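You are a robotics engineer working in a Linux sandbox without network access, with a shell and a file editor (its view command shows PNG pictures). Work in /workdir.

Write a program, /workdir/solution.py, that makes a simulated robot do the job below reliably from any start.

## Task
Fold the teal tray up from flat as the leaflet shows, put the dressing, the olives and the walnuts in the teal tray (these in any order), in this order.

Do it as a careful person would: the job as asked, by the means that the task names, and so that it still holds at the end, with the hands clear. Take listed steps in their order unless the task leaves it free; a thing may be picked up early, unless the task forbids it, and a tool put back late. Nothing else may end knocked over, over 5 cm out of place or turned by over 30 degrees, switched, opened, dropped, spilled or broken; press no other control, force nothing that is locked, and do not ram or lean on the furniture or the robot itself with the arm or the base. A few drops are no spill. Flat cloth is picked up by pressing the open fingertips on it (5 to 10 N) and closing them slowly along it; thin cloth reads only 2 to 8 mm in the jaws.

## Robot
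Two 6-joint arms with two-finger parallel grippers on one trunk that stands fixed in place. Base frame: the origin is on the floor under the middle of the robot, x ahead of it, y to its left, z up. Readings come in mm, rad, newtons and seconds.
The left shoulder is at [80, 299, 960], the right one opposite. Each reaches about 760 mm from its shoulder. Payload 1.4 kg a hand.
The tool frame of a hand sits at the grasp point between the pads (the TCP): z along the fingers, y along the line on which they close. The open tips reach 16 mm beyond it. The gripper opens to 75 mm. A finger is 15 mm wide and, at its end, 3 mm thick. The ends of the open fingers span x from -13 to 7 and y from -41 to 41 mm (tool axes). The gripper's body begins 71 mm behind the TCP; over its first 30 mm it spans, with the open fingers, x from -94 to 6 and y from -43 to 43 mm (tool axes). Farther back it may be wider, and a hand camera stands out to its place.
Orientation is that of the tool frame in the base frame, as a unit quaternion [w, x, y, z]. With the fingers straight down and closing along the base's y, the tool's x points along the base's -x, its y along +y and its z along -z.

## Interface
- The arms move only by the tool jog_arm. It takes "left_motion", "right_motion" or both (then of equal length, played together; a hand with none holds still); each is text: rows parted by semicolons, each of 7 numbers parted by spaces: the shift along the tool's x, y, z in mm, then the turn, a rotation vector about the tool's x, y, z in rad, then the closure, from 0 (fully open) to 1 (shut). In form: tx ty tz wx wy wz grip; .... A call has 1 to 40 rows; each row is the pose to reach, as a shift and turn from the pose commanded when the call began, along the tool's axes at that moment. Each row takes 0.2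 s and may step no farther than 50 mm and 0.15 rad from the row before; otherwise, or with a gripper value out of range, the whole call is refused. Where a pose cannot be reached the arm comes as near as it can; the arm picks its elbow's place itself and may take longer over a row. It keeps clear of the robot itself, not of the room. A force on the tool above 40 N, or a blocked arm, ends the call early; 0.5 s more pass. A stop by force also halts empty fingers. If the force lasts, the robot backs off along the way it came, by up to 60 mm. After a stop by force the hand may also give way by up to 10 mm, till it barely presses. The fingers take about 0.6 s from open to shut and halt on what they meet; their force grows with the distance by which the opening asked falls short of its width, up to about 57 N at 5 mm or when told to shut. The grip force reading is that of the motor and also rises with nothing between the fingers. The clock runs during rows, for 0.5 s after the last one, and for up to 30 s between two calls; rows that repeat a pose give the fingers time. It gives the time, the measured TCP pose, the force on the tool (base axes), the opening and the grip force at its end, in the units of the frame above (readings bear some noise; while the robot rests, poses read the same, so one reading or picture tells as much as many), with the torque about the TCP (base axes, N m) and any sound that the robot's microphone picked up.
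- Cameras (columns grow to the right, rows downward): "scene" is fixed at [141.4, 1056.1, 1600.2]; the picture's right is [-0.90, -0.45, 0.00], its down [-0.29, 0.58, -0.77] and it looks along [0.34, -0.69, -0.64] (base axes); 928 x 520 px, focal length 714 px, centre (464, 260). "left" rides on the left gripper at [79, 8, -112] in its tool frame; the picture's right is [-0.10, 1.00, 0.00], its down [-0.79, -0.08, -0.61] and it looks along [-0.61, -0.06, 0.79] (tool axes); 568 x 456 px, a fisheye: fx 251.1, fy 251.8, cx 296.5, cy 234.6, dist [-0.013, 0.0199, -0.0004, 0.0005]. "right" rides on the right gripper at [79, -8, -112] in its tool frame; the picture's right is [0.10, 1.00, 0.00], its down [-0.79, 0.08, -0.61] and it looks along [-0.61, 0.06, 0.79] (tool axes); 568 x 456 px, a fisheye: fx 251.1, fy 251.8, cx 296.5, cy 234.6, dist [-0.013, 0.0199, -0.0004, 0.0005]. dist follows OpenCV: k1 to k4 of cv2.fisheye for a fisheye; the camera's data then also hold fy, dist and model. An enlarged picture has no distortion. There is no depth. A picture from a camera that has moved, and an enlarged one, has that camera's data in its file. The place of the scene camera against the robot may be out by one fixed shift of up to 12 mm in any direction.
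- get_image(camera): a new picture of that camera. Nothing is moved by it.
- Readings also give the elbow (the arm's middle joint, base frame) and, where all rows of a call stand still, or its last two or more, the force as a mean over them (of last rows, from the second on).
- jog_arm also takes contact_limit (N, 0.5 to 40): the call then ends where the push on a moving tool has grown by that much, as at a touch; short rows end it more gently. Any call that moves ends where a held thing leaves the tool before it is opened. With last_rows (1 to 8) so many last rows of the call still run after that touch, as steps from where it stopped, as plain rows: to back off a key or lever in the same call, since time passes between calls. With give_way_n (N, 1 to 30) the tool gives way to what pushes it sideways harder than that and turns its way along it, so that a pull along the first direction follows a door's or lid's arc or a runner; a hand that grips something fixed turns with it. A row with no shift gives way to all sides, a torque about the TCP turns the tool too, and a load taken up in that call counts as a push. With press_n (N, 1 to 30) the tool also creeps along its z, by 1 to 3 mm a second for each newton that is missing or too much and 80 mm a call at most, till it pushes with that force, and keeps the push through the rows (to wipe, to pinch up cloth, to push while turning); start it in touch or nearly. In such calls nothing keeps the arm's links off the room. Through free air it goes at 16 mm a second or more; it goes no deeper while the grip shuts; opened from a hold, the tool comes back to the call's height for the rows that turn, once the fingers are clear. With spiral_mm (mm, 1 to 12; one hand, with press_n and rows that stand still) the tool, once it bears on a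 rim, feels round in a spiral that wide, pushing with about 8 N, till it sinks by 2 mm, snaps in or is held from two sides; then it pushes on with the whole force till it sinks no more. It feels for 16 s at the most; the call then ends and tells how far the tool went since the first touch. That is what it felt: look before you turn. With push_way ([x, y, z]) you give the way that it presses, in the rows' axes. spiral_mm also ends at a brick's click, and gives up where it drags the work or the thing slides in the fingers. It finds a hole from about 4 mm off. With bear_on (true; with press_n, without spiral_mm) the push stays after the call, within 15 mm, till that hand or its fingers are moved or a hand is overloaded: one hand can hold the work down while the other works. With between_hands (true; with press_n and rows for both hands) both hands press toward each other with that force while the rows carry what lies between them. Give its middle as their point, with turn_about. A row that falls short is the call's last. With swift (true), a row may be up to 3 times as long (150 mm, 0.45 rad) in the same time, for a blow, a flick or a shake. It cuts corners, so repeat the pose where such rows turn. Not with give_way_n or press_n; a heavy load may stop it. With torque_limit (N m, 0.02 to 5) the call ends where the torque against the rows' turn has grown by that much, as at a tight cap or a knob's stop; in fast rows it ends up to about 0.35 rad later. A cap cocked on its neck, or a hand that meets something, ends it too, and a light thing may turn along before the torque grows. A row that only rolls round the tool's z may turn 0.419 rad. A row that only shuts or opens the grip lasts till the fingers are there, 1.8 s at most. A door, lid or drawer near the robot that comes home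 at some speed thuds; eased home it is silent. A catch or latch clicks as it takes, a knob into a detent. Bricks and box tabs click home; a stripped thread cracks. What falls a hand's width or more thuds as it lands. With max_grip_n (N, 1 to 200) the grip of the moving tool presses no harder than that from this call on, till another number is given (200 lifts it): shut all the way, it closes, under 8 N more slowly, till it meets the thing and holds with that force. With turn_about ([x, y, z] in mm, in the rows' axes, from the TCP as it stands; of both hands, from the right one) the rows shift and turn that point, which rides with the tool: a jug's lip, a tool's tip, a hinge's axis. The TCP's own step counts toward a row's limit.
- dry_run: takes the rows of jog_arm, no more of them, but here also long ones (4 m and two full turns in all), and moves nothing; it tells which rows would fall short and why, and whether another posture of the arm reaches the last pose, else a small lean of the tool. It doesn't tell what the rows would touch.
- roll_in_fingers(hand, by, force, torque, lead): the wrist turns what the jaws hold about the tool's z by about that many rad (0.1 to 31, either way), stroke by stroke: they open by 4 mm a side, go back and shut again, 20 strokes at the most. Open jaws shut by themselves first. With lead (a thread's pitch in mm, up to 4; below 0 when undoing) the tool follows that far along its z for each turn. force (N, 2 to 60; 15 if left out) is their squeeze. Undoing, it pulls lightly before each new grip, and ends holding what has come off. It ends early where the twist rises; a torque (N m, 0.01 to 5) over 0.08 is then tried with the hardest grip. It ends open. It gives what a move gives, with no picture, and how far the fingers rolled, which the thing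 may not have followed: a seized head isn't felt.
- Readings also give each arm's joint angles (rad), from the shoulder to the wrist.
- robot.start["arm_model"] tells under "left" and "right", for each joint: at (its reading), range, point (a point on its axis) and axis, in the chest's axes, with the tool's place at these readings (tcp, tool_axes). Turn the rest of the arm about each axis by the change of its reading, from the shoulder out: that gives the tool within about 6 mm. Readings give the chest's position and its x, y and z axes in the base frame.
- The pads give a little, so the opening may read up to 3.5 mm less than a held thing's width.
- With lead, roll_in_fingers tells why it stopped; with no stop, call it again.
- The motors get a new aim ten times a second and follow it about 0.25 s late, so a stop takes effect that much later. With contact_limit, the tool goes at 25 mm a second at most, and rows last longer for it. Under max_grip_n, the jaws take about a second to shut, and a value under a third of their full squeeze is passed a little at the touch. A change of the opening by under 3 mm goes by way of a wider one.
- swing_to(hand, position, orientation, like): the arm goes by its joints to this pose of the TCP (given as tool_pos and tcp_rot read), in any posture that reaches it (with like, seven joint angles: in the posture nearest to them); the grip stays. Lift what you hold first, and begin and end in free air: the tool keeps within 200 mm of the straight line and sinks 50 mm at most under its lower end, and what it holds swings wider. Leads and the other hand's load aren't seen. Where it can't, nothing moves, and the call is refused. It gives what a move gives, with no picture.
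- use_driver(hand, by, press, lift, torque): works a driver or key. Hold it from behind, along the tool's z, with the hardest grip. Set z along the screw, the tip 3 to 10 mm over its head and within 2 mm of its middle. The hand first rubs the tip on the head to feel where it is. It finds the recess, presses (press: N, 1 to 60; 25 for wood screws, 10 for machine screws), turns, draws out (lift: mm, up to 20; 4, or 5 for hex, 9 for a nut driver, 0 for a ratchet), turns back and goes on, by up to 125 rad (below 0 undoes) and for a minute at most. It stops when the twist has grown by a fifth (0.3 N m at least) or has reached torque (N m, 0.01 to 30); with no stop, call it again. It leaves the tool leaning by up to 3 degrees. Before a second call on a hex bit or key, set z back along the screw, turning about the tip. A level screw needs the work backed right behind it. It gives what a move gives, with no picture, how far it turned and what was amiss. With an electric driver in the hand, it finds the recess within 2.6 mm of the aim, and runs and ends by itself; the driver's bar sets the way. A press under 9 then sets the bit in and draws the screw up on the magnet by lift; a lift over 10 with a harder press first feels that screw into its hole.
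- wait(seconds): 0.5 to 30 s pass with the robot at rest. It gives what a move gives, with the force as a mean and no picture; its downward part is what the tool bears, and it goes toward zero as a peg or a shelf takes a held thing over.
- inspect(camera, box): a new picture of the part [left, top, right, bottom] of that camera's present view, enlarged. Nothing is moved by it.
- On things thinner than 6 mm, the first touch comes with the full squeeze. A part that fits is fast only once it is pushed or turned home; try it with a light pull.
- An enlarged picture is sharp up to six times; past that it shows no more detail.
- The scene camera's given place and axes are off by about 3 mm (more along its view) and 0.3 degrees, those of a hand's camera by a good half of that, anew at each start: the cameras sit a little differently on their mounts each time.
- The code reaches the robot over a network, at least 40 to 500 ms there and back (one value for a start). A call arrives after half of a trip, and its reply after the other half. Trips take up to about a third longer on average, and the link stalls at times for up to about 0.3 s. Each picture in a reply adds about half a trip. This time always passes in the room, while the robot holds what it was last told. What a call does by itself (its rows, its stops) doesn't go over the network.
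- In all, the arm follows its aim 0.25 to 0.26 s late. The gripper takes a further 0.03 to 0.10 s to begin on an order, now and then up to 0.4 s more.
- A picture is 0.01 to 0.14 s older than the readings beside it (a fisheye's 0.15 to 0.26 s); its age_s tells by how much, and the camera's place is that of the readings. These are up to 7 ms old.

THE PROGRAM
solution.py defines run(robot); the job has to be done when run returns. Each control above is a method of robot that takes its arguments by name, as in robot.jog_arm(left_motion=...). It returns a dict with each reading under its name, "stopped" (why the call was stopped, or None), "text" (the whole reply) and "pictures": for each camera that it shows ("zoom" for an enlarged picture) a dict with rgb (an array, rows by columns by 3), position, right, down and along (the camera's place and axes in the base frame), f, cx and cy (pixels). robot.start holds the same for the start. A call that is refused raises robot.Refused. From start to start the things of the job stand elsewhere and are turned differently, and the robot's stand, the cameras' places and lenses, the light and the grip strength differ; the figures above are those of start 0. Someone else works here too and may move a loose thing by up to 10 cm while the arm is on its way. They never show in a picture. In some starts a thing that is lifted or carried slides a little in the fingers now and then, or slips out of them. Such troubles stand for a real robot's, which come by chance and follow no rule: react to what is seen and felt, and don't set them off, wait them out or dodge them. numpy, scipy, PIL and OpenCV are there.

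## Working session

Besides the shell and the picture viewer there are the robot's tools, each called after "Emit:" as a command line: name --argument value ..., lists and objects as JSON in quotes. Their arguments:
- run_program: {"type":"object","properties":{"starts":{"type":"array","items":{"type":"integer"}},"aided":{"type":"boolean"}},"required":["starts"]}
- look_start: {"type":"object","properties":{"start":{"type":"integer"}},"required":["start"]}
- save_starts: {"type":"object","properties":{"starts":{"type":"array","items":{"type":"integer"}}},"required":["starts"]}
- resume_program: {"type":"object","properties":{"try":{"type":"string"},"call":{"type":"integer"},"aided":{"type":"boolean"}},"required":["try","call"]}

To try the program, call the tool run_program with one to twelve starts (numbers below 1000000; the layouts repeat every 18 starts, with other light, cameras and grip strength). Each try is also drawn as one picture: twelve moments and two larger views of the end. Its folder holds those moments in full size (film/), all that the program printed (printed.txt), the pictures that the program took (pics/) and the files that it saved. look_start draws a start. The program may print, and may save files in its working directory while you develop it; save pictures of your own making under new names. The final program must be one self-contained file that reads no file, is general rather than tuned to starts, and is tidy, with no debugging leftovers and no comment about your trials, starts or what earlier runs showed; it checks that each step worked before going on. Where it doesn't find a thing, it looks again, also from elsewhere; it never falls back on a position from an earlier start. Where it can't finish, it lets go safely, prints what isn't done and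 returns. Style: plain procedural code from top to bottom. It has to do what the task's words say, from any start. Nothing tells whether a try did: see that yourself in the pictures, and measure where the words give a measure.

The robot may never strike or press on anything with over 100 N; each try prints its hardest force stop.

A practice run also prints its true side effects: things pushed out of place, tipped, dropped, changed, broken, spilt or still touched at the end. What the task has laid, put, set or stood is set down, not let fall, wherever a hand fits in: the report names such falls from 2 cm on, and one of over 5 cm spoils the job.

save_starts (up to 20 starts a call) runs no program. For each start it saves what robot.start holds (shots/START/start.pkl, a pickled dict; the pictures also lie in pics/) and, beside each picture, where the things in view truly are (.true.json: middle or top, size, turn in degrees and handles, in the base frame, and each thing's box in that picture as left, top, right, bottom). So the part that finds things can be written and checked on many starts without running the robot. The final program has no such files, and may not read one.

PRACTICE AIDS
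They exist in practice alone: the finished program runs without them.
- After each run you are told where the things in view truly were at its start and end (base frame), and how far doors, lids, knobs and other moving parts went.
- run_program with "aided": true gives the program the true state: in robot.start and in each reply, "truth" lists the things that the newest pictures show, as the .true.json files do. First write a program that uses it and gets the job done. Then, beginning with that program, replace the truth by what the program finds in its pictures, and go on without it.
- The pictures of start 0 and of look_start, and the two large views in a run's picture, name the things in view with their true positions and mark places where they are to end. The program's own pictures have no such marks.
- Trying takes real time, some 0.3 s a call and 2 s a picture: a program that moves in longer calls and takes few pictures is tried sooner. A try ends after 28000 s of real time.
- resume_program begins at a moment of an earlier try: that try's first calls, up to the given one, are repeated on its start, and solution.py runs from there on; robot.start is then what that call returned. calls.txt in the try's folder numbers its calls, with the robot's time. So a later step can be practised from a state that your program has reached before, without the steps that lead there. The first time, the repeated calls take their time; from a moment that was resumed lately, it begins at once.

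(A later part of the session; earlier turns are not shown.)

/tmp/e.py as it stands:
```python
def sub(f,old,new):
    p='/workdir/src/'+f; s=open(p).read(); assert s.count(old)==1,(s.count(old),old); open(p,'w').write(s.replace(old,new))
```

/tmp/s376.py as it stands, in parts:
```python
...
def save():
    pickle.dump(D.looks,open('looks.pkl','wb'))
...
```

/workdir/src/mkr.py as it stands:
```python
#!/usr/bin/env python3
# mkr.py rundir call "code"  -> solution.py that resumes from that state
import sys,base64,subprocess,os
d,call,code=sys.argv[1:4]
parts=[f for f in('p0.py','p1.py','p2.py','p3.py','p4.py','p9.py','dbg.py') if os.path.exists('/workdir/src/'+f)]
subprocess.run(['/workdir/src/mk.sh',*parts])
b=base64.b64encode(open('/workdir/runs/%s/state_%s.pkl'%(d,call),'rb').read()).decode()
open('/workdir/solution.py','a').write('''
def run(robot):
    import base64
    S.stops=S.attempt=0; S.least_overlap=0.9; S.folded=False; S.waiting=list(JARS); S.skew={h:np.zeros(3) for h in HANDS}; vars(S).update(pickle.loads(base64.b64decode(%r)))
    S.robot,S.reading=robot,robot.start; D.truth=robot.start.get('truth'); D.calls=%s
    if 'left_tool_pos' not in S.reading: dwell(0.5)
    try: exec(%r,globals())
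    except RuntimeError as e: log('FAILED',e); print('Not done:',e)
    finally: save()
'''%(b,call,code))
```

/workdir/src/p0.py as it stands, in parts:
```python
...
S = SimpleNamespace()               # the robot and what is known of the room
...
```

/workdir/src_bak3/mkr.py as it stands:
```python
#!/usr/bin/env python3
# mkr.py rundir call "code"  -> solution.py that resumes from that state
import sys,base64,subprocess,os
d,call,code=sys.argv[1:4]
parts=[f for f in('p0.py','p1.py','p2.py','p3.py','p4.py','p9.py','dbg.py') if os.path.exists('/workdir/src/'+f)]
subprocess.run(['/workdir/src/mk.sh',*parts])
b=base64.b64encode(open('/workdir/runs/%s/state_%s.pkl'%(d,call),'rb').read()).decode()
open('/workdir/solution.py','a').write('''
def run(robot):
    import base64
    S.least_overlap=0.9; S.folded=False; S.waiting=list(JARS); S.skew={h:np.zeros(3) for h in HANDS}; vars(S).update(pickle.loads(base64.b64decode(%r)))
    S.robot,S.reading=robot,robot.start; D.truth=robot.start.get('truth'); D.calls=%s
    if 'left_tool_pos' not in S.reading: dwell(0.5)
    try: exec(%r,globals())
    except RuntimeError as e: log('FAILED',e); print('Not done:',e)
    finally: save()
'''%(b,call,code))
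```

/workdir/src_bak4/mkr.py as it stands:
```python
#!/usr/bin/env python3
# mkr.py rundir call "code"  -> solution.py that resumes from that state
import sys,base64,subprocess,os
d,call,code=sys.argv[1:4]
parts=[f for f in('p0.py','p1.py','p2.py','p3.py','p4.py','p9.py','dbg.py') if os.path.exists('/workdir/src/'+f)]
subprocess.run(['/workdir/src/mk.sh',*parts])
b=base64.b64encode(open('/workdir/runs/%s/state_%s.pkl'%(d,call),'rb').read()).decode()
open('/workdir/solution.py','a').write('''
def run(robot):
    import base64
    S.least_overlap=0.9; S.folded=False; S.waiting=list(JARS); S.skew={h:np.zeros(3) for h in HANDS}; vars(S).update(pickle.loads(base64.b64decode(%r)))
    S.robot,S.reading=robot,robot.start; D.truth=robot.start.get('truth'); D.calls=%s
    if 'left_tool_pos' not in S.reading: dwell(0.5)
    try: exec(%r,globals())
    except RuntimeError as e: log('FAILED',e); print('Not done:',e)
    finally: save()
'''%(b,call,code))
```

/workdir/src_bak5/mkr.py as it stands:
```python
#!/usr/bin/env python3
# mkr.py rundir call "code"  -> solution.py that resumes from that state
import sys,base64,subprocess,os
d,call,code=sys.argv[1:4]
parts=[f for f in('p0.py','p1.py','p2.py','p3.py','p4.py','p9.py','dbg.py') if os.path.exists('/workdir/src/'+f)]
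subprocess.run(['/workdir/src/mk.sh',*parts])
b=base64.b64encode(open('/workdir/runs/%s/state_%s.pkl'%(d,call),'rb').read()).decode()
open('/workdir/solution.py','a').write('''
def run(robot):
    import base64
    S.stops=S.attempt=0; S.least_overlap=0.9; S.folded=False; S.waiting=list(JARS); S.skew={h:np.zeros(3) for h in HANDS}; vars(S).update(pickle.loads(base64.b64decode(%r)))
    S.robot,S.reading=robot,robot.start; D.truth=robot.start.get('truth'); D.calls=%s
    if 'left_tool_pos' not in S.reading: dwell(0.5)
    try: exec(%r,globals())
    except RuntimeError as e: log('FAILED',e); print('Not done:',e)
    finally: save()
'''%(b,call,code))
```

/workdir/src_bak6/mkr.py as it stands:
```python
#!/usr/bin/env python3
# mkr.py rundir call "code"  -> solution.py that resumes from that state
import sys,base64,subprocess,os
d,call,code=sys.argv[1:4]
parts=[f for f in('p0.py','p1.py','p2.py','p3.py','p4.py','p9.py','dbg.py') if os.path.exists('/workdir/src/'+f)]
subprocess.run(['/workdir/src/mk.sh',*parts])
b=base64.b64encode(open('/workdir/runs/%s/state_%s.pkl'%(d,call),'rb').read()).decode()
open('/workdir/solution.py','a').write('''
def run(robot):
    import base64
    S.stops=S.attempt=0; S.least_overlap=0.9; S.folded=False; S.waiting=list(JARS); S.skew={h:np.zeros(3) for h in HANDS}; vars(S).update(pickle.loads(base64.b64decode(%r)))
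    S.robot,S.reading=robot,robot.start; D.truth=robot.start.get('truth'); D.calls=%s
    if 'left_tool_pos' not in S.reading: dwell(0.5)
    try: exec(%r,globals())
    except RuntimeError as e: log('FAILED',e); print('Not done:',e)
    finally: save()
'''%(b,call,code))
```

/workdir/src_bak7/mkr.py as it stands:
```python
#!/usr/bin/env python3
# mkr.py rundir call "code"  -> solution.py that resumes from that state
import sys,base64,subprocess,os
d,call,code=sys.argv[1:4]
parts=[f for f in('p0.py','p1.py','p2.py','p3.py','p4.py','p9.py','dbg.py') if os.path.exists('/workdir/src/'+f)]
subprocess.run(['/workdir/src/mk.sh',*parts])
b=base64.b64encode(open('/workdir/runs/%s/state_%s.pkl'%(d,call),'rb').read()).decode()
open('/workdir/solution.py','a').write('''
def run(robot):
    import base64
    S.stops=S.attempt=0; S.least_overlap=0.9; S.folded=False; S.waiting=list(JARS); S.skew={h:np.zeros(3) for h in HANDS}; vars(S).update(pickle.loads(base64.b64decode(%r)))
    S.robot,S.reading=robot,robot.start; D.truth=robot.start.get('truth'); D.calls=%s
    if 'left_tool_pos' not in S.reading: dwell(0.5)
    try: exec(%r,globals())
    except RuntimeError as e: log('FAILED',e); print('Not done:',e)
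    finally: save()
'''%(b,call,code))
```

Emit:
resume_program --try "109_start515" --call 111 --aided true

```text
start 515: the program ran to its end; ended at 228 s after 27 calls; force stops 0; side effects: none; picture: runs/113_start515/film.png
truly, at the start (base frame, mm): teal tray middle [461.0, 333.0, 741.0], turned -101.0 degrees; dressing middle [530.0, -128.0, 796.0], turned -132.0 degrees; teal tray inside top [465.0, 332.0, 742.0], turned -101.0 degrees; olives middle [451.0, -142.0, 790.0], turned -124.0 degrees; walnuts middle [372.0, -155.0, 783.0], turned -116.0 degrees; teal tray front wall middle [395.0, 346.0, 741.0], turned to -0.0 degrees (shut 90.0, open 0.0); teal tray right front ear middle [373.0, 226.0, 741.0], turned to 0.0 degrees (shut 90.0, open 0.0); teal tray right outer wall middle [436.0, 209.0, 741.0], turned to 0.0 degrees (shut 90.0, open 0.0); teal tray right wall top middle [432.0, 186.0, 741.0], turned to -0.0 degrees (shut 90.0, open 0.0); teal tray right inner wall middle [427.0, 164.0, 741.0], turned to -0.0 degrees (shut 90.0, open 0.0); teal tray back wall middle [527.0, 320.0, 741.0], turned to -0.0 degrees (shut 90.0, open 0.0); teal tray right back ear middle [501.0, 200.0, 741.0], turned to 0.0 degrees (shut 90.0, open 0.0); teal tray left front ear middle [421.0, 466.0, 741.0], turned to 0.0 degrees (shut 90.0, open 0.0); teal tray left outer wall middle [486.0, 458.0, 741.0], turned to 0.0 degrees (shut 90.0, open 0.0); teal tray left wall top middle [491.0, 481.0, 741.0], turned to -0.0 degrees (shut 90.0, open 0.0); teal tray left back ear middle [549.0, 440.0, 741.0], turned to 0.0 degrees (shut 90.0, open 0.0)
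truly, at the end (base frame, mm): teal tray middle [409.0, 142.0, 741.0], turned -85.0 degrees; dressing middle [530.0, -128.0, 796.0], turned -132.0 degrees; teal tray inside top [413.0, 142.0, 742.0], turned -85.0 degrees; olives middle [451.0, -142.0, 790.0], turned -124.0 degrees; teal tray left front ear middle [348.0, 259.0, 760.0], turned to -12.7 degrees (shut 90.0, open 0.0); teal tray left back ear middle [446.0, 268.0, 760.0], turned to -0.8 degrees (shut 90.0, open 0.0); teal tray left outer wall middle [398.0, 268.0, 741.0], turned to 0.0 degrees (shut 90.0, open 0.0); teal tray right back ear middle [467.0, 24.0, 760.0], turned to -0.8 degrees (shut 90.0, open 0.0); teal tray right front ear middle [369.0, 16.0, 760.0], turned to -12.7 degrees (shut 90.0, open 0.0); teal tray front wall middle [362.0, 138.0, 762.0], turned to 88.3 degrees (shut 90.0, open 0.0); teal tray right outer wall middle [420.0, 15.0, 741.0], turned to 0.0 degrees (shut 90.0, open 0.0); teal tray back wall middle [456.0, 146.0, 762.0], turned to 85.5 degrees (shut 90.0, open 0.0); teal tray left wall top middle [396.0, 292.0, 741.0], turned to 0.4 degrees (shut 90.0, open 0.0); teal tray right wall top middle [422.0, -8.0, 741.0], turned to 0.5 degrees (shut 90.0, open 0.0); teal tray left inner wall middle [394.0, 314.0, 741.0], turned to -0.0 degrees (shut 90.0, open 0.0); teal tray right inner wall middle [423.0, -31.0, 741.0], turned to -0.0 degrees (shut 90.0, open 0.0)
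truly, parts that move: teal tray front wall turns from 90 (shut) to 0 (open) degrees: -0 at the start, -0 to 148.7 on the way, 88.3 at the end; teal tray right front ear turns from 90 (shut) to 0 (open) degrees: 0 at the start, -27.8 to 0.5 on the way, -12.7 at the end; teal tray right outer wall turns from 90 (shut) to 0 (open) degrees: 0 at the start, -0.1 to 0.9 on the way, 0 at the end; teal tray right wall top turns from 90 (shut) to 0 (open) degrees: -0 at the start, -0 to 0.5 on the way, 0.5 at the end; teal tray right inner wall turns from 90 (shut) to 0 (open) degrees: -0 at the start, -0 to -0 on the way, -0 at the end; teal tray back wall turns from 90 (shut) to 0 (open) degrees: -0 at the start, -0 to 143.7 on the way, 85.5 at the end; teal tray right back ear turns from 90 (shut) to 0 (open) degrees: 0 at the start, -13.1 to 0.5 on the way, -0.8 at the end; teal tray left front ear turns from 90 (shut) to 0 (open) degrees: 0 at the start, -27.8 to 0.5 on the way, -12.7 at the end
```

```bash
cd /workdir && for r in 112 113; do grep -v look runs/${r}_start515/log.txt | cut -c1-170; done
```

```text
117 235s    press l [21. -9. -1.] c [ 45.  20. -19.] F [ 0. -4. 19.] g 0.0 (409 143 y95 t0) W 86 49
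122 241s    80 r [-63.  39.  30.] c [-63.  29.  33.] F [-1.  5.  1.] g 0.0 (408 143 y95 t0) W 86 104
124 244s    over r [-56.  18.  26.] c [-60.  14.  22.] F [-1.  3.  2.] g 0.0 (408 143 y95 t0) W 86 138
126 246s    over r [-56.  16.  20.] c [-66.  20.   7.] F [-1.  3.  8.] g 0.0 (408 143 y95 t0) W 86 147 |-1 -22 o0 t0 i-0 |-1 -22 o0 t0 i-0
128 254s    top r [-56.  16.  20.] c [-66.  20.   7.] F [-1.  2.  7.] g 0.0 (408 143 y95 t0) W 86 148 |-1 -25 o0 t0 i-0 |-1 -25 o0 t0 i-0
135 265s STEP ('wall', 1) est W 85 88 |-3 -11 o0 t0 i0 |-3 -11 o0 t0 i0 TRUE (408 142 y95 t0) W 86 88 |-1 -11 o0 t0 i-0 |-1 -11 o0 t0 i-0
115 196s    press l [22. -7. -2.] c [ 45.  21. -19.] F [ 3. -2. 23.] g 0.0 (408 143 y95 t0) W 86 24
120 204s    80 r [-59.  40.  31.] c [-61.  28.  35.] F [0. 5. 0.] g 0.0 (409 143 y95 t0) W 86 101
122 207s    over r [-56.  17.  25.] c [-60.  14.  22.] F [-1.  4.  3.] g 0.0 (409 143 y95 t0) W 86 139
124 210s    over r [-56.  14.  19.] c [-66.  20.   8.] F [-1.  3.  7.] g 0.0 (409 143 y95 t0) W 86 148 |-1 -25 o0 t0 i-0 |-1 -25 o0 t0 i-0
126 217s    top r [-56.  14.  19.] c [-66.  20.   8.] F [-1.  2.  6.] g 0.0 (409 143 y95 t0) W 86 149 |-1 -28 o0 t0 i-0 |-1 -28 o0 t0 i-0
133 228s STEP ('wall', 1) est W 85 89 |-3 -13 o0 t0 i0 |-3 -13 o0 t0 i0 TRUE (409 142 y95 t0) W 86 88 |-1 -13 o0 t0 i-0 |-1 -13 o0 t0 i-0
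```

```bash
cd /workdir && cat src/p3.py; awk '{c=substr($4,1,1); printf "%s", c; if (NR%100==0) print ""}' runs/109_start512/calls.txt; echo; ls runs/109_start512/film
```

```text
# ------------------------------------------------- holding the tray by a wall

def pinch(hand, wall, u, tilt):
    """Take a long wall between the fingers; it then stands upright."""
    axes = from_end(hand, tilt)
    for _ in range(3):
        v = wall[1] * (46 + 20 * cos_sin(S.angles[wall])[0])
        if arrive(hand, [u, v, 65], axes, TIP, closure=0.55, span=150):
            glide(hand, at(hand, [u, v, 13], axes, TIP), speed=25)
            set_fingers(hand, 1)
            note('tip', 'pinch', hand, TIP)
            if 0.4 < finger_gap(hand) < 4:
                return
            let_go(hand)
    raise RuntimeError('a wall of the tray could not be taken hold of')


def let_go(hand):
    set_fingers(hand, min(0.6, S.closure[hand]))
    glide(hand, lifted(hand, 65))
    S.command[hand] = measured(hand)


def carry(shift, turn):
    """Lift the tray a little by its near wall, shift and turn it, and set it down."""
    pinch('left', NEAR, -30 if turn > 45 else 0, 0)
    tray, held = S.tray['left'], inv(S.tray['left']) @ S.command['left']
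    inward = min(0, S.edge + 115 - tray[0, 3] - shift[0] / 2) * (turn > 45)
    frames = [pose(shift * part + [inward * np.sin(np.pi * part) ** 2, 0, 0]) @ tray @ pose(axes=rot_z(turn * part))
              for part in np.linspace(0, 1, 13)]
    if glide('left', *[raised(frame @ held, 16) for frame in frames], speed=35):
        glide('left', frames[-1] @ held, speed=15)
    note('tip', 'carried', 'left', TIP)
    now = measured('left') @ inv(held)
    S.tray['left'] = pose([*now[:2, 3], tray[2, 3]], tray[:3, :3] @ rot_z(yaw_of(now) - yaw_of(tray)))
    let_go('left')


def bring(goal, reverse=False):
    """Set the tray down at a goal, its other end toward the left hand if reversed."""
    park_right()
    for _ in range(5):
        tray = S.tray['left']
        shift = (goal - tray)[:3, 3] * [1, 1, 0]
        turn = (yaw_of(goal) + 180 * reverse - yaw_of(tray) + 90) % 360 - 90
        note('mark', 'bring', shift, turn)
        if np.linalg.norm(shift) < 20 and abs(turn) < 9:
            break
        carry(shift, turn)
        require(any(arrive('left', [0, 0, height], from_end('left', 0), within=30, span=150)
                    for height in (100, 180)), 'the tray was lost from sight')
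    else:
        raise RuntimeError('the tray could not be moved')
    if reverse:
        S.tray['left'] = S.tray['left'] @ pose(axes=rot_z(180))
        S.angles = {(name[0], *(-sign for sign in name[1:])): angle for name, angle in S.angles.items()}
        glide('left', *[at('left', [0, 0, 110], lean(azimuth, 0)) for azimuth in (0, -60, -120)])
    S.tray['right'] = S.tray['left']
    watch('left', WALLS + [name for name in EARS if S.angles[name] < 45])


# ------------------------------------------------------------------ the ends

def tuck_ear(ear):
    """The right hand holds a wall just short of upright, so that its ear clears the floor;
    the left sweeps the ear round into the tray."""
    side = ear[2]
    wall, axes = ('wall', side), lean(-90, 15 - 5 * side)
    glide('left', at('left', [133, 0, 80], axes, TIP), closure=1)
    pinch('right', wall, -30, 32)
    upright, back = S.command['right'], hinge((0, 46 * side), (side, 0, 0), -4 - min(S.attempt, 3))
    glide('right', raised(S.tray['right'] @ back @ inv(S.tray['right']) @ upright, 4), speed=10)
    resting, S.angles[wall] = S.angles[wall], 87
    c, s = cos_sin(min(0, S.angles[ear]))
    start = 103 + 30 * c, 72 - 32 * s
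    arrive('left', [start[0], side * start[1], 55], axes, TIP, span=45)
    way = start, (133, 62), (131, 50), (126, 37), (119, 24), (110, 14), (85, 11), (72, 14), (72, 28)
    move({'left': [at('left', [u, side * v, 10], axes, TIP) for u, v in way]}, step=5)
    dwell(2)
    note('tip', 'ear', 'left', TIP)
    move({'left': [at('left', [74, side * 10, z], axes, TIP) for z in (10, 65)]}, step=15)
    glide('right', upright, speed=10)
    let_go('right')
    glide('right', raised(rest_pose('right'), 10))
    S.angles[wall], S.angles[ear] = resting, 90
    watch('left', WALLS + [ear])
    S.angles[ear] = ear_angle(take_picture('left'), S.tray['left'], ear)


def flap_creases():
    """The creases of the left flap to measure: a failed attempt may have bent the last one too."""
    return [OUTER, INNER] if S.attempt else [OUTER]


def crease_flap():
    """Tip the tray up on its left end, so that the table bends the flap there."""
    park_right()
    pinch('left', NEAR, 15, -12)
    tray, held = S.tray['left'], inv(S.tray['left']) @ S.command['left']
    path = [tray @ pose([0, 0, 3]) @ turned_about([105, 0, 0], rot_y(angle)) @ held
            for angle in range(0, 66, 5)]
    path = [target for target in path if in_reach('left', target, 0.4)]
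    glide('left', *path, speed=25)
    dwell(5)
    note('tip', 'tipped', 'left', TIP)
    glide('left', *path[-2::-1], tray @ held, speed=25)
    let_go('left')
    S.angles[OUTER] = 30
    watch('left', WALLS + flap_creases())


def fork(u, z, tilt, gap):
    """The left hand astride the flap, the tip of its inner finger at (u, z)."""
    axes = rot_y(tilt) @ lean(-90, 15)
    inner = TIP + [0, -np.sign(axes[0, 1]) * gap / 2, 0]
    return at('left', [u, 0, z], axes, inner), 1 - gap / 75


def curl_flap():
    """Push the flap upright, over the ears and down inside; True if it then lies between the fingers.

    The finger rises with a straight flap's rim, which would stick on it and buckle under a level push."""
    bend = S.angles['top', 1] + S.angles[INNER]
    knee = vec(105, 0) + 44 * vec(*cos_sin(S.angles[OUTER]))
    if bend > 60:
        tilt, (u, z), way = 35, knee + (-18, 12), [(80, 46)]
    else:
        tilt, (u, z) = 22, knee + 44 * vec(*cos_sin(S.angles[OUTER] + bend)) + (16, -22)
        way = (158, max(z + 12, 38)), (125, 70), (104, 75), (90, 73), (78, 65), (71, 54), (69, 43)
    z = max(z, 5)
    gap = min(42, (z - 2) / cos_sin(tilt)[1])           # keeps the outer finger off the table
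    above, closure = fork(u, z + 58, tilt, gap)
    glide('left', above, closure=closure)
    look('left', flap_creases())
    glide('left', fork(u, z, tilt, gap)[0])
    over = [fork(u - 16, z, tilt, gap)] + [fork(*spot, tilt, 42) for spot in way] + [fork(71, 39, 22, 42)]
    down = (73, 33, 16, 36), (77, 26, 12, 31.5), (79, 20, 8, 28), (81, 14, 4, 25)
    return all(move({'left': path}, step=4, hold=1) for path in [over] + [[fork(*spot)] for spot in down])


def latch_flap():
    """Squeeze the curled flap low down, then stroke its tab into the slot; True once it clicks."""
    clicks = S.clicks
    note('tip', 'roll', 'left', TIP)
    for z in (0, -4, -8):
        move({'left': [fork(82, z, 0, 25)]}, step=5, hold=2)
        floor = tip_in_tray('left', TIP)[2]
        move({'left': [(fork(101, floor, 0, 6)[0], 1)]}, hold=3, max_grip_n=35)
        note('tip', 'shut', 'left', TIP)
        if finger_gap('left') < 8:
            break
    doubled = finger_gap('left') > 3.5
    for attempt in range(4):
        if S.clicks > clicks or not doubled:
            break
        if attempt:
            for z in (floor, floor + 18):
                move({'left': [fork(96, z, 0, 11)]}, step=3, hold=2, max_grip_n=200)
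            move({'left': [(fork(100, floor + 18, 0, 6)[0], 1)]}, hold=3, max_grip_n=25)
            note('tip', 'again', 'left', TIP)
        set_fingers('left', 1, hold=5, max_grip_n=6)
        move({'left': [fork(100, floor - 8, 0, 6)[0]]}, step=2, hold=3, max_grip_n=6)
        note('tip', 'seat', 'left', TIP)
    move({'left': [(fork(100, floor + 2, 0, 6)[0], 0.7)]}, hold=4, max_grip_n=200)
    if doubled:
        S.angles[OUTER], S.angles['top', 1], S.angles[INNER] = (90, 90, 90) if S.clicks > clicks else (52, 56, 50)
    return S.clicks > clicks


def roll_flap():
    """The right hand holds the tray while the left makes the flap into a double end wall."""
    start, closure = fork(130, 110, 0, 42)
    glide('left', lifted('left', 30), start, closure=closure)
    watch('right')
    pinch('right', NEAR, -30, 32)
    resting, S.angles[NEAR] = S.angles[NEAR], 90
    look('left', flap_creases(), span=45)
    latched = curl_flap() and latch_flap()
    glide('left', lifted('left', 90))
    let_go('right')
    glide('right', raised(rest_pose('right'), 10))
    S.angles[NEAR] = resting
    watch('left', WALLS + [OUTER] + [INNER] * (not latched))


def close_end():
    for _ in range(2):
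        if S.angles[OUTER] < 18:
            crease_flap()
    roll_flap()


def fold_ends(station):
    for reverse in (False, True):
        bring(station, reverse)
        watch('right')
        for side in (1, -1):
            repeat_until(('ear', 1, side), 83, tuck_ear, ('ear', 1, side))
    for reverse in (False, True):
        bring(station, reverse)
        repeat_until(OUTER, 78, close_end)


gjgjgjgjgjjjjgjgjgjgjgjjjjjgjjgjgjjgjggjgjgjgjgjjjwjjjjjgjjgjggjgjjjwjjjjjgjjgjgjgjgjjjjjjjwjjjjjjgj
jgjgjgjjjwjjjjjjgjjgjgjjjjjjjgjgjgjjjgjgjjjjgjgjwjjjjjjjggjjjgjgjgjjjjgjgjwjjjjjjjggjjgjgjjjjjjjjjgj
jjjgjgjjjgjgjgjjjjgjgjwjjjjjjjggjjjgjgjjjjgjgjgjwjjjjjjjggjjjgjjjjgjgjwjjjjjjjggjjjgjjjjgjgjwjjjjjjj
ggjjjgjgjjjjgjgjwjjjjjjjggjjjgjgjjjjgjgjwjjjjjjjggjjjgjgjjjjgjgjwjjjjjjjggjjjgjgjjjjgjgjwjjjjjjjggjj
jgjgjjjjgjgjwjjjjjjjggjjgjgjjjjjjjgjgjjgjgjjjwjjjjgjjjgjgjjgjgjjjjjjjjjjjjjjjjjjjjjjjjjjjjgjjgjgjjjj
jjjjjgjjjjgjjgjgjgjjjwjjjjgjjjgjgjgjjgjgjjjjjjjjjjjjjjjjjjgjjjjgjgjgjjjjgjjjjjgjgjgjjjjgjjjjjgjgjgjj
jjgjjjjjgj
00_0s.png
01_55s.png
02_90s.png
03_151s.png
04_209s.png
05_331s.png
06_459s.png
07_662s.png
08_777s.png
09_960s.png
10_1126s.png
11_1355s.png
```

View /workdir/runs/109_start512/film.png

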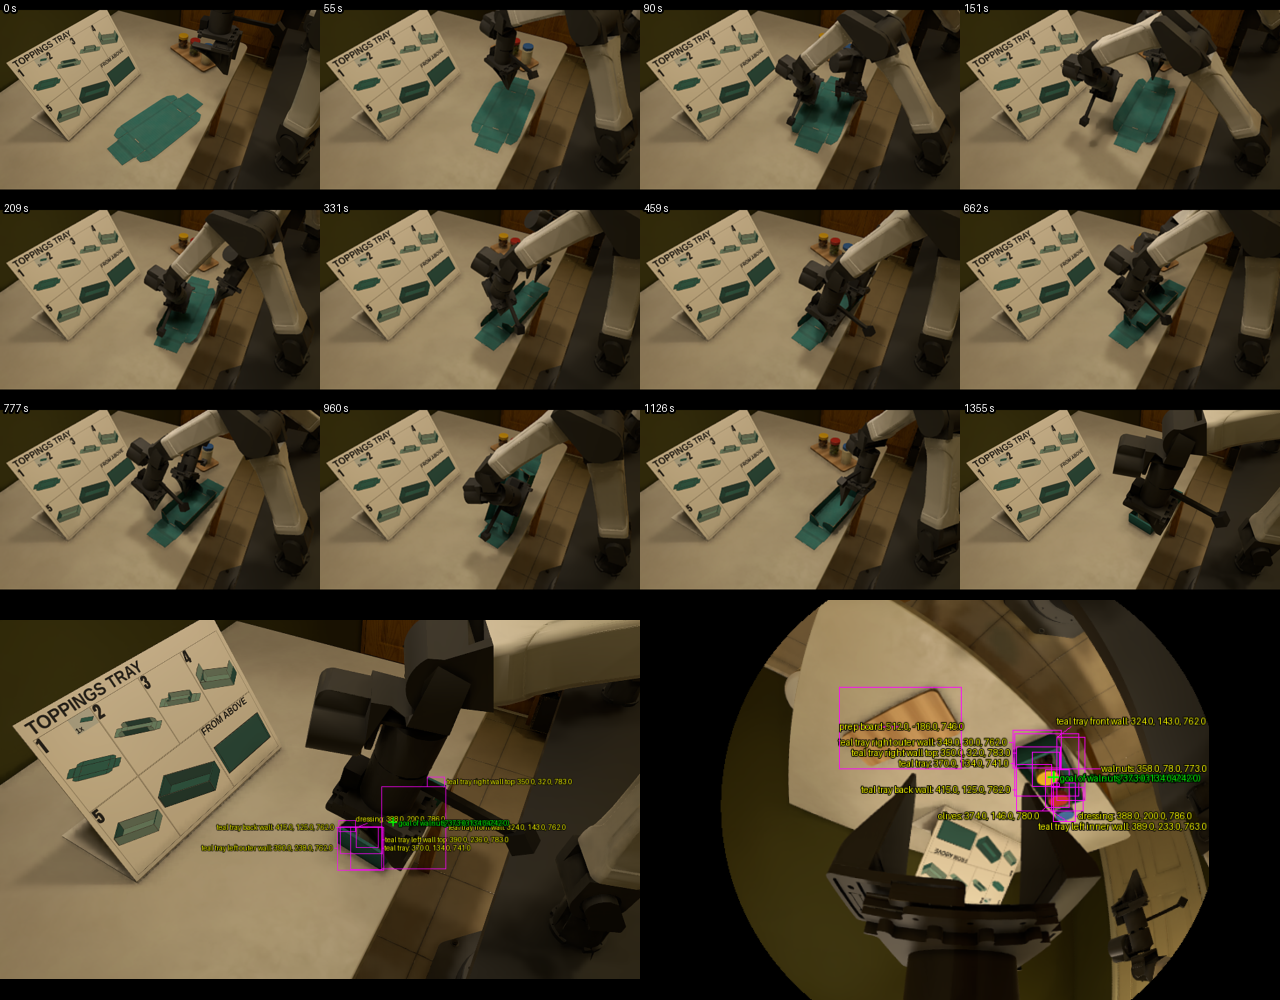

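```bash
cd /workdir/src && python3 mkr.py 110_start512 299 "
S.command={h:measured(h) for h in HANDS}
S.angles['ear',1,-1]=70
look('left',WALLS,span=100); look('right',span=100); watch('left',WALLS)
VERBOSE=True; S.attempt=2
_move=move
def move(paths,step=49,**k):
    if step==5 and len(paths.get('left',()))>5:
        for p in paths['left']:
            _move({'left':[p]},step=5); note('tip','way','left',TIP)
        return True
    return _move(paths,step,**k)
tuck_ear(('ear',1,-1)); note('step','',NEAR)
"
```

```text
(no output)
```

Emit:
resume_program --try "109_start512" --call 280 --aided true

```text
start 512: the program ran to its end; ended at 664 s after 45 calls; force stops 0; side effects: none; picture: runs/114_start512/film.png
truly, at the start (base frame, mm): teal tray middle [460.0, 258.0, 741.0], turned -109.0 degrees; dressing middle [440.0, -151.0, 796.0], turned 12.0 degrees; teal tray inside top [463.0, 257.0, 742.0], turned -109.0 degrees; olives middle [512.0, -186.0, 790.0], turned 20.0 degrees; walnuts middle [584.0, -220.0, 783.0], turned 28.0 degrees; teal tray right front ear middle [358.0, 164.0, 741.0], turned to 0.0 degrees (shut 90.0, open 0.0); teal tray right outer wall middle [418.0, 138.0, 741.0], turned to 0.0 degrees (shut 90.0, open 0.0); teal tray right wall top middle [410.0, 116.0, 741.0], turned to -0.0 degrees (shut 90.0, open 0.0); teal tray right inner wall middle [403.0, 95.0, 741.0], turned to -0.0 degrees (shut 90.0, open 0.0); teal tray front wall middle [396.0, 280.0, 741.0], turned to -0.0 degrees (shut 90.0, open 0.0); teal tray right back ear middle [481.0, 121.0, 741.0], turned to 0.0 degrees (shut 90.0, open 0.0); teal tray back wall middle [523.0, 236.0, 741.0], turned to -0.0 degrees (shut 90.0, open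 0.0); teal tray left front ear middle [438.0, 396.0, 741.0], turned to 0.0 degrees (shut 90.0, open 0.0); prep board middle [512.0, -186.0, 746.0], turned 64.0 degrees; teal tray left outer wall middle [501.0, 378.0, 741.0], turned to 0.0 degrees (shut 90.0, open 0.0); teal tray left wall top middle [509.0, 400.0, 741.0], turned to -0.0 degrees (shut 90.0, open 0.0)
truly, at the end (base frame, mm): teal tray middle [384.0, 140.0, 741.0], turned 78.0 degrees; dressing middle [440.0, -151.0, 796.0], turned 12.0 degrees; teal tray inside top [380.0, 141.0, 742.0], turned 78.0 degrees; olives middle [512.0, -186.0, 790.0], turned 20.0 degrees; walnuts middle [584.0, -220.0, 783.0], turned 28.0 degrees; teal tray right back ear middle [377.0, 245.0, 762.0], turned to 98.4 degrees (shut 90.0, open 0.0); teal tray left front ear middle [391.0, 36.0, 761.0], turned to 98.0 degrees (shut 90.0, open 0.0); teal tray left back ear middle [335.0, 43.0, 762.0], turned to 83.7 degrees (shut 90.0, open 0.0); teal tray right front ear middle [435.0, 241.0, 761.0], turned to 72.5 degrees (shut 90.0, open 0.0); teal tray left outer wall middle [358.0, 16.0, 741.0], turned to 0.2 degrees (shut 90.0, open 0.0); teal tray right outer wall middle [410.0, 265.0, 741.0], turned to 0.6 degrees (shut 90.0, open 0.0); teal tray back wall middle [338.0, 150.0, 762.0], turned to 85.9 degrees (shut 90.0, open 0.0); teal tray front wall middle [430.0, 131.0, 762.0], turned to 86.8 degrees (shut 90.0, open 0.0); teal tray right wall top middle [415.0, 288.0, 742.0], turned to 0.6 degrees (shut 90.0, open 0.0); teal tray left wall top middle [353.0, -7.0, 741.0], turned to 0.2 degrees (shut 90.0, open 0.0); teal tray right inner wall middle [420.0, 310.0, 742.0], turned to -0.0 degrees (shut 90.0, open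 0.0)
truly, parts that move: teal tray right front ear turns from 90 (shut) to 0 (open) degrees: 0 at the start, -20 to 128 on the way, 72.5 at the end; teal tray right outer wall turns from 90 (shut) to 0 (open) degrees: 0 at the start, -0.1 to 2.9 on the way, 0.6 at the end; teal tray right wall top turns from 90 (shut) to 0 (open) degrees: -0 at the start, -0 to 1.1 on the way, 0.6 at the end; teal tray right inner wall turns from 90 (shut) to 0 (open) degrees: -0 at the start, -0 to -0 on the way, -0 at the end; teal tray front wall turns from 90 (shut) to 0 (open) degrees: -0 at the start, -0.1 to 145.9 on the way, 86.8 at the end; teal tray right back ear turns from 90 (shut) to 0 (open) degrees: 0 at the start, -18.3 to 172 on the way, 98.4 at the end; teal tray back wall turns from 90 (shut) to 0 (open) degrees: -0 at the start, -0 to 145.3 on the way, 85.9 at the end; teal tray left front ear turns from 90 (shut) to 0 (open) degrees: 0 at the start, -20 to 172 on the way, 98 at the end
```

```bash
cd /workdir && cut -c1-190 runs/114_start512/log.txt;  ls runs/114_start512/pics | grep png | tr '\n' ' '
```

```text
300 596s    look l 156 0.97  d5 [66. 10. 96.] [-1.  3.] w-=89/87 w+=87/86
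301 596s    look r 163 0.97  d11 [-68.   3.  96.] [-4. -4.] 
303 600s    look l 172 0.97  d1 [70. -1. 85.] [-0.  2.] w-=89/87 w+=88/86
307 608s    look r 165 0.96  d1 [-36. -48.  65.] [-3. -3.] 
310 613s    pinch r [-29. -46.  12.] c [-30. -46.  13.] F [ 0. -0.  1.] g 1.0 (385 141 y78 t0) W 89 86 |72 98 o1 t1 i-0 |98 84 o0 t0 i?
313 618s    look l 81 0.98  d13 [137. -74.  42.] [-0.  3.] 
315 621s    look l 101 0.98  d1 [134. -65.  53.] [-2.  2.] 
317 625s    way l [133. -71.  13.] c [133. -72.  10.] F [0. 0. 1.] g 0.0 (383 141 y79 t2) W 82 86 |72 98 o1 t1 i-0 |98 84 o0 t0 i?
319 627s    way l [133. -60.  10.] c [133. -62.  10.] F [-0. -3. -2.] g 0.0 (383 141 y79 t2) W 82 86 |72 98 o1 t1 i-0 |98 84 o0 t0 i?
321 629s    way l [132. -49.  10.] c [131. -50.  10.] F [ 0. -2. -1.] g 0.0 (383 141 y79 t2) W 82 86 |72 98 o1 t1 i-0 |98 84 o0 t0 i?
323 631s    way l [126. -35.   9.] c [126. -37.  10.] F [ 1. -2. -0.] g 0.0 (383 141 y79 t2) W 82 86 |72 98 o1 t1 i-0 |98 84 o0 t0 i?
325 633s    way l [118. -21.  10.] c [119. -24.  10.] F [ 0. -1. -2.] g 0.0 (384 141 y79 t2) W 82 86 |76 98 o1 t1 i-0 |98 84 o0 t0 i?
327 635s    way l [109. -13.  10.] c [110. -14.  10.] F [ 1. -2. -1.] g 0.0 (384 141 y79 t2) W 82 86 |88 98 o1 t1 i-0 |98 84 o0 t0 i?
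329 638s    way l [ 86. -10.  11.] c [ 85. -11.  10.] F [ 1.  0. -0.] g 0.0 (384 141 y79 t2) W 82 86 |111 115 o1 t1 i-0 |98 84 o0 t0 i?
331 640s    way l [ 71. -12.  10.] c [ 72. -14.  10.] F [-0.  1.  1.] g 0.0 (384 141 y78 t2) W 82 86 |72 98 o1 t1 i-0 |98 84 o0 t0 i?
333 642s    way l [ 72. -27.  11.] c [ 72. -28.  10.] F [-0.  1.  1.] g 0.0 (384 141 y78 t2) W 82 86 |72 98 o1 t1 i-0 |98 84 o0 t0 i?
335 645s    ear l [ 71. -27.  11.] c [ 72. -28.  10.] F [0. 2. 1.] g 0.0 (384 141 y78 t2) W 82 86 |72 98 o1 t1 i-0 |98 84 o0 t0 i?
343 663s    look l 155 0.97  d13 [64.  9. 96.] [-1.  2.] w-=90/87 w+=86/86 e+-=89/72
344 663s STEP ('wall', 1) est W 90 86 |75 95 o0 t0 i0 |95 80 o0 t0 i0 TRUE (384 140 y78 t0) W 87 86 |72 98 o1 t1 i-0 |98 84 o0 t0 i?
327_left.png 329_left.png 330_right.png 332_left.png 336_right.png 339_right.png 342_left.png 344_left.png 346_left.png 348_left.png 351_left.png 353_left.png 355_left.png 357_left.png 359_left.png 361_left.png 363_left.png 365_left.png 374_left.png 375_left.png 
```

```bash
cd /workdir/src && python3 - <<'E'
exec(open('/tmp/e.py').read())
sub('p3.py','''    way = start, (133, 62), (131, 50), (126, 37), (119, 24), (110, 14), (85, 11), (72, 14), (72, 28)
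''','''    v = 11 + 5 * (side < 0) + min(S.attempt, 3)         # the leaning finger meets the far ear with its tip alone
    way = start, (133, 62), (131, 50), (126, 37), (119, 24), (110, v + 2), (85, v), (73, v + 4), (72, 28)
''')
E
python3 mkr.py 110_start512 299 "
S.command={h:measured(h) for h in HANDS}
S.angles['ear',1,-1]=70
look('left',WALLS,span=100); look('right',span=100); watch('left',WALLS)
VERBOSE=True; S.attempt=0
_move=move
def move(paths,step=49,**k):
    if step==5 and len(paths.get('left',()))>5:
        for p in paths['left']:
            _move({'left':[p]},step=5); note('tip','way','left',TIP)
        return True
    return _move(paths,step,**k)
tuck_ear(('ear',1,-1)); note('step','',NEAR)
"
```

```text
(no output)
```

Emit:
resume_program --try "109_start512" --call 280 --aided true

```text
start 512: the program ran to its end; ended at 663 s after 45 calls; force stops 0; side effects: none; picture: runs/115_start512/film.png
truly, at the start (base frame, mm): teal tray middle [460.0, 258.0, 741.0], turned -109.0 degrees; dressing middle [440.0, -151.0, 796.0], turned 12.0 degrees; teal tray inside top [463.0, 257.0, 742.0], turned -109.0 degrees; olives middle [512.0, -186.0, 790.0], turned 20.0 degrees; walnuts middle [584.0, -220.0, 783.0], turned 28.0 degrees; teal tray right front ear middle [358.0, 164.0, 741.0], turned to 0.0 degrees (shut 90.0, open 0.0); teal tray right outer wall middle [418.0, 138.0, 741.0], turned to 0.0 degrees (shut 90.0, open 0.0); teal tray right wall top middle [410.0, 116.0, 741.0], turned to -0.0 degrees (shut 90.0, open 0.0); teal tray right inner wall middle [403.0, 95.0, 741.0], turned to -0.0 degrees (shut 90.0, open 0.0); teal tray front wall middle [396.0, 280.0, 741.0], turned to -0.0 degrees (shut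 90.0, open 0.0); teal tray right back ear middle [481.0, 121.0, 741.0], turned to 0.0 degrees (shut 90.0, open 0.0); teal tray back wall middle [523.0, 236.0, 741.0], turned to -0.0 degrees (shut 90.0, open 0.0); teal tray left front ear middle [438.0, 396.0, 741.0], turned to 0.0 degrees (shut 90.0, open 0.0); prep board middle [512.0, -186.0, 746.0], turned 64.0 degrees; teal tray left outer wall middle [501.0, 378.0, 741.0], turned to 0.0 degrees (shut 90.0, open 0.0); teal tray left wall top middle [509.0, 400.0, 741.0], turned to -0.0 degrees (shut 90.0, open 0.0)
truly, at the end (base frame, mm): teal tray middle [383.0, 139.0, 741.0], turned 78.0 degrees; dressing middle [440.0, -151.0, 796.0], turned 12.0 degrees; teal tray inside top [379.0, 140.0, 742.0], turned 78.0 degrees; olives middle [512.0, -186.0, 790.0], turned 20.0 degrees; walnuts middle [584.0, -220.0, 783.0], turned 28.0 degrees; teal tray left front ear middle [390.0, 35.0, 761.0], turned to 98.0 degrees (shut 90.0, open 0.0); teal tray right back ear middle [375.0, 244.0, 762.0], turned to 98.3 degrees (shut 90.0, open 0.0); teal tray left back ear middle [334.0, 42.0, 762.0], turned to 83.7 degrees (shut 90.0, open 0.0); teal tray right front ear middle [433.0, 240.0, 761.0], turned to 72.5 degrees (shut 90.0, open 0.0); teal tray left outer wall middle [357.0, 15.0, 741.0], turned to 0.1 degrees (shut 90.0, open 0.0); teal tray front wall middle [429.0, 130.0, 762.0], turned to 86.8 degrees (shut 90.0, open 0.0); teal tray right outer wall middle [408.0, 264.0, 741.0], turned to 0.6 degrees (shut 90.0, open 0.0); teal tray back wall middle [336.0, 149.0, 762.0], turned to 86.2 degrees (shut 90.0, open 0.0); teal tray right wall top middle [413.0, 287.0, 742.0], turned to 0.6 degrees (shut 90.0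, open 0.0); teal tray left wall top middle [352.0, -8.0, 741.0], turned to 0.2 degrees (shut 90.0, open 0.0); teal tray right inner wall middle [418.0, 309.0, 742.0], turned to -0.0 degrees (shut 90.0, open 0.0)
truly, parts that move: teal tray right front ear turns from 90 (shut) to 0 (open) degrees: 0 at the start, 0 to 116.7 on the way, 72.5 at the end; teal tray right outer wall turns from 90 (shut) to 0 (open) degrees: 0 at the start, 0 to 0.7 on the way, 0.6 at the end; teal tray right wall top turns from 90 (shut) to 0 (open) degrees: -0 at the start, -0 to 0.6 on the way, 0.6 at the end; teal tray right inner wall turns from 90 (shut) to 0 (open) degrees: -0 at the start, -0 to -0 on the way, -0 at the end; teal tray front wall turns from 90 (shut) to 0 (open) degrees: -0 at the start, -0 to 89.2 on the way, 86.8 at the end; teal tray right back ear turns from 90 (shut) to 0 (open) degrees: 0 at the start, 0 to 98.4 on the way, 98.3 at the end; teal tray back wall turns from 90 (shut) to 0 (open) degrees: -0 at the start, -0 to 86.3 on the way, 86.2 at the end; teal tray left front ear turns from 90 (shut) to 0 (open) degrees: 0 at the start, 0 to 98 on the way, 98 at the end
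```

```bash
cd /workdir && cut -c1-190 runs/115_start512/log.txt
```

```text
300 596s    look l 156 0.97  d5 [66. 10. 96.] [-1.  3.] w-=89/87 w+=87/86
301 596s    look r 163 0.97  d11 [-68.   3.  96.] [-4. -4.] 
303 600s    look l 171 0.97  d1 [70. -1. 85.] [-0.  2.] w-=89/87 w+=88/86
307 608s    look r 158 0.96  d2 [-36. -48.  65.] [-3. -3.] 
310 613s    pinch r [-30. -46.  12.] c [-30. -46.  13.] F [-1. -1.  0.] g 1.0 (385 141 y78 t0) W 89 86 |72 98 o1 t1 i-0 |98 84 o0 t0 i?
313 618s    look l 74 0.98  d13 [138. -74.  42.] [-1.  4.] 
315 620s    look l 119 0.97  d1 [134. -66.  50.] [-2.  2.] 
317 624s    way l [133. -71.  12.] c [133. -72.  10.] F [-0. -1. -0.] g 0.0 (383 141 y78 t3) W 83 86 |72 98 o1 t1 i-0 |98 84 o0 t0 i-0
319 626s    way l [132. -61.  11.] c [133. -62.  10.] F [ 0. -2.  0.] g 0.0 (383 141 y78 t3) W 83 86 |72 98 o1 t1 i-0 |98 84 o0 t0 i-0
321 628s    way l [131. -49.  11.] c [131. -50.  10.] F [ 0. -1.  0.] g 0.0 (384 141 y78 t3) W 83 86 |72 98 o1 t1 i-0 |98 84 o0 t0 i-0
323 630s    way l [126. -36.  10.] c [126. -37.  10.] F [ 1. -2. -2.] g 0.0 (384 141 y78 t3) W 83 86 |72 98 o1 t1 i-0 |98 84 o0 t0 i-0
325 632s    way l [118. -23.  11.] c [119. -24.  10.] F [ 0. -2. -1.] g 0.0 (384 141 y78 t3) W 83 86 |76 98 o1 t1 i-0 |98 84 o0 t0 i-0
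327 634s    way l [108. -17.  11.] c [110. -18.  10.] F [1. 1. 1.] g 0.0 (384 141 y78 t3) W 83 86 |88 98 o1 t1 i-0 |98 84 o0 t0 i-0
329 637s    way l [ 86. -16.  12.] c [ 85. -16.  10.] F [ 1. -1. -1.] g 0.0 (384 141 y78 t3) W 83 86 |117 98 o1 t1 i-0 |98 84 o0 t0 i-0
331 639s    way l [ 72. -20.  11.] c [ 73. -20.  10.] F [1. 1. 0.] g 0.0 (384 141 y78 t3) W 83 86 |72 98 o1 t1 i-0 |98 84 o0 t0 i-0
333 641s    way l [ 72. -28.  12.] c [ 72. -28.  10.] F [0. 2. 1.] g 0.0 (384 141 y78 t3) W 83 86 |72 98 o1 t1 i-0 |98 84 o0 t0 i-0
335 644s    ear l [ 72. -28.  12.] c [ 72. -28.  10.] F [1. 1. 0.] g 0.0 (384 141 y78 t3) W 83 86 |72 98 o1 t1 i-0 |98 84 o0 t0 i-0
343 661s    look l 168 0.97  d14 [66.  8. 99.] [-1.  4.] w-=89/87 w+=87/86 e+-=89/72
344 661s STEP ('wall', 1) est W 89 87 |70 95 o0 t0 i0 |95 80 o0 t0 i0 TRUE (383 139 y78 t0) W 87 86 |72 98 o1 t1 i-0 |98 84 o0 t0 i-0
```

```bash
cd /workdir && ls runs/115_start512/pics | grep png | tr '\n' ' '; python -c "
from PIL import Image
import glob
f=sorted(glob.glob('runs/115_start512/pics/3*_left.png'))
print(f)
f=f[3:15]
ims=[Image.open(k).crop((120,20,460,300)).resize((425,350)) for k in f]
W=Image.new('RGB',(425*4,350*3))
for i,m in enumerate(ims): W.paste(m,(425*(i%4),350*(i//4)))
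W.save('/tmp/m.png')"
```

```text
328_left.png 329_left.png 330_right.png 332_left.png 336_right.png 339_right.png 342_left.png 344_left.png 346_left.png 348_left.png 351_left.png 353_left.png 355_left.png 357_left.png 359_left.png 361_left.png 363_left.png 365_left.png 374_left.png 375_left.png ['runs/115_start512/pics/328_left.png', 'runs/115_start512/pics/329_left.png', 'runs/115_start512/pics/332_left.png', 'runs/115_start512/pics/342_left.png', 'runs/115_start512/pics/344_left.png', 'runs/115_start512/pics/346_left.png', 'runs/115_start512/pics/348_left.png', 'runs/115_start512/pics/351_left.png', 'runs/115_start512/pics/353_left.png', 'runs/115_start512/pics/355_left.png', 'runs/115_start512/pics/357_left.png', 'runs/115_start512/pics/359_left.png', 'runs/115_start512/pics/361_left.png', 'runs/115_start512/pics/363_left.png', 'runs/115_start512/pics/365_left.png', 'runs/115_start512/pics/374_left.png', 'runs/115_start512/pics/375_left.png']
```

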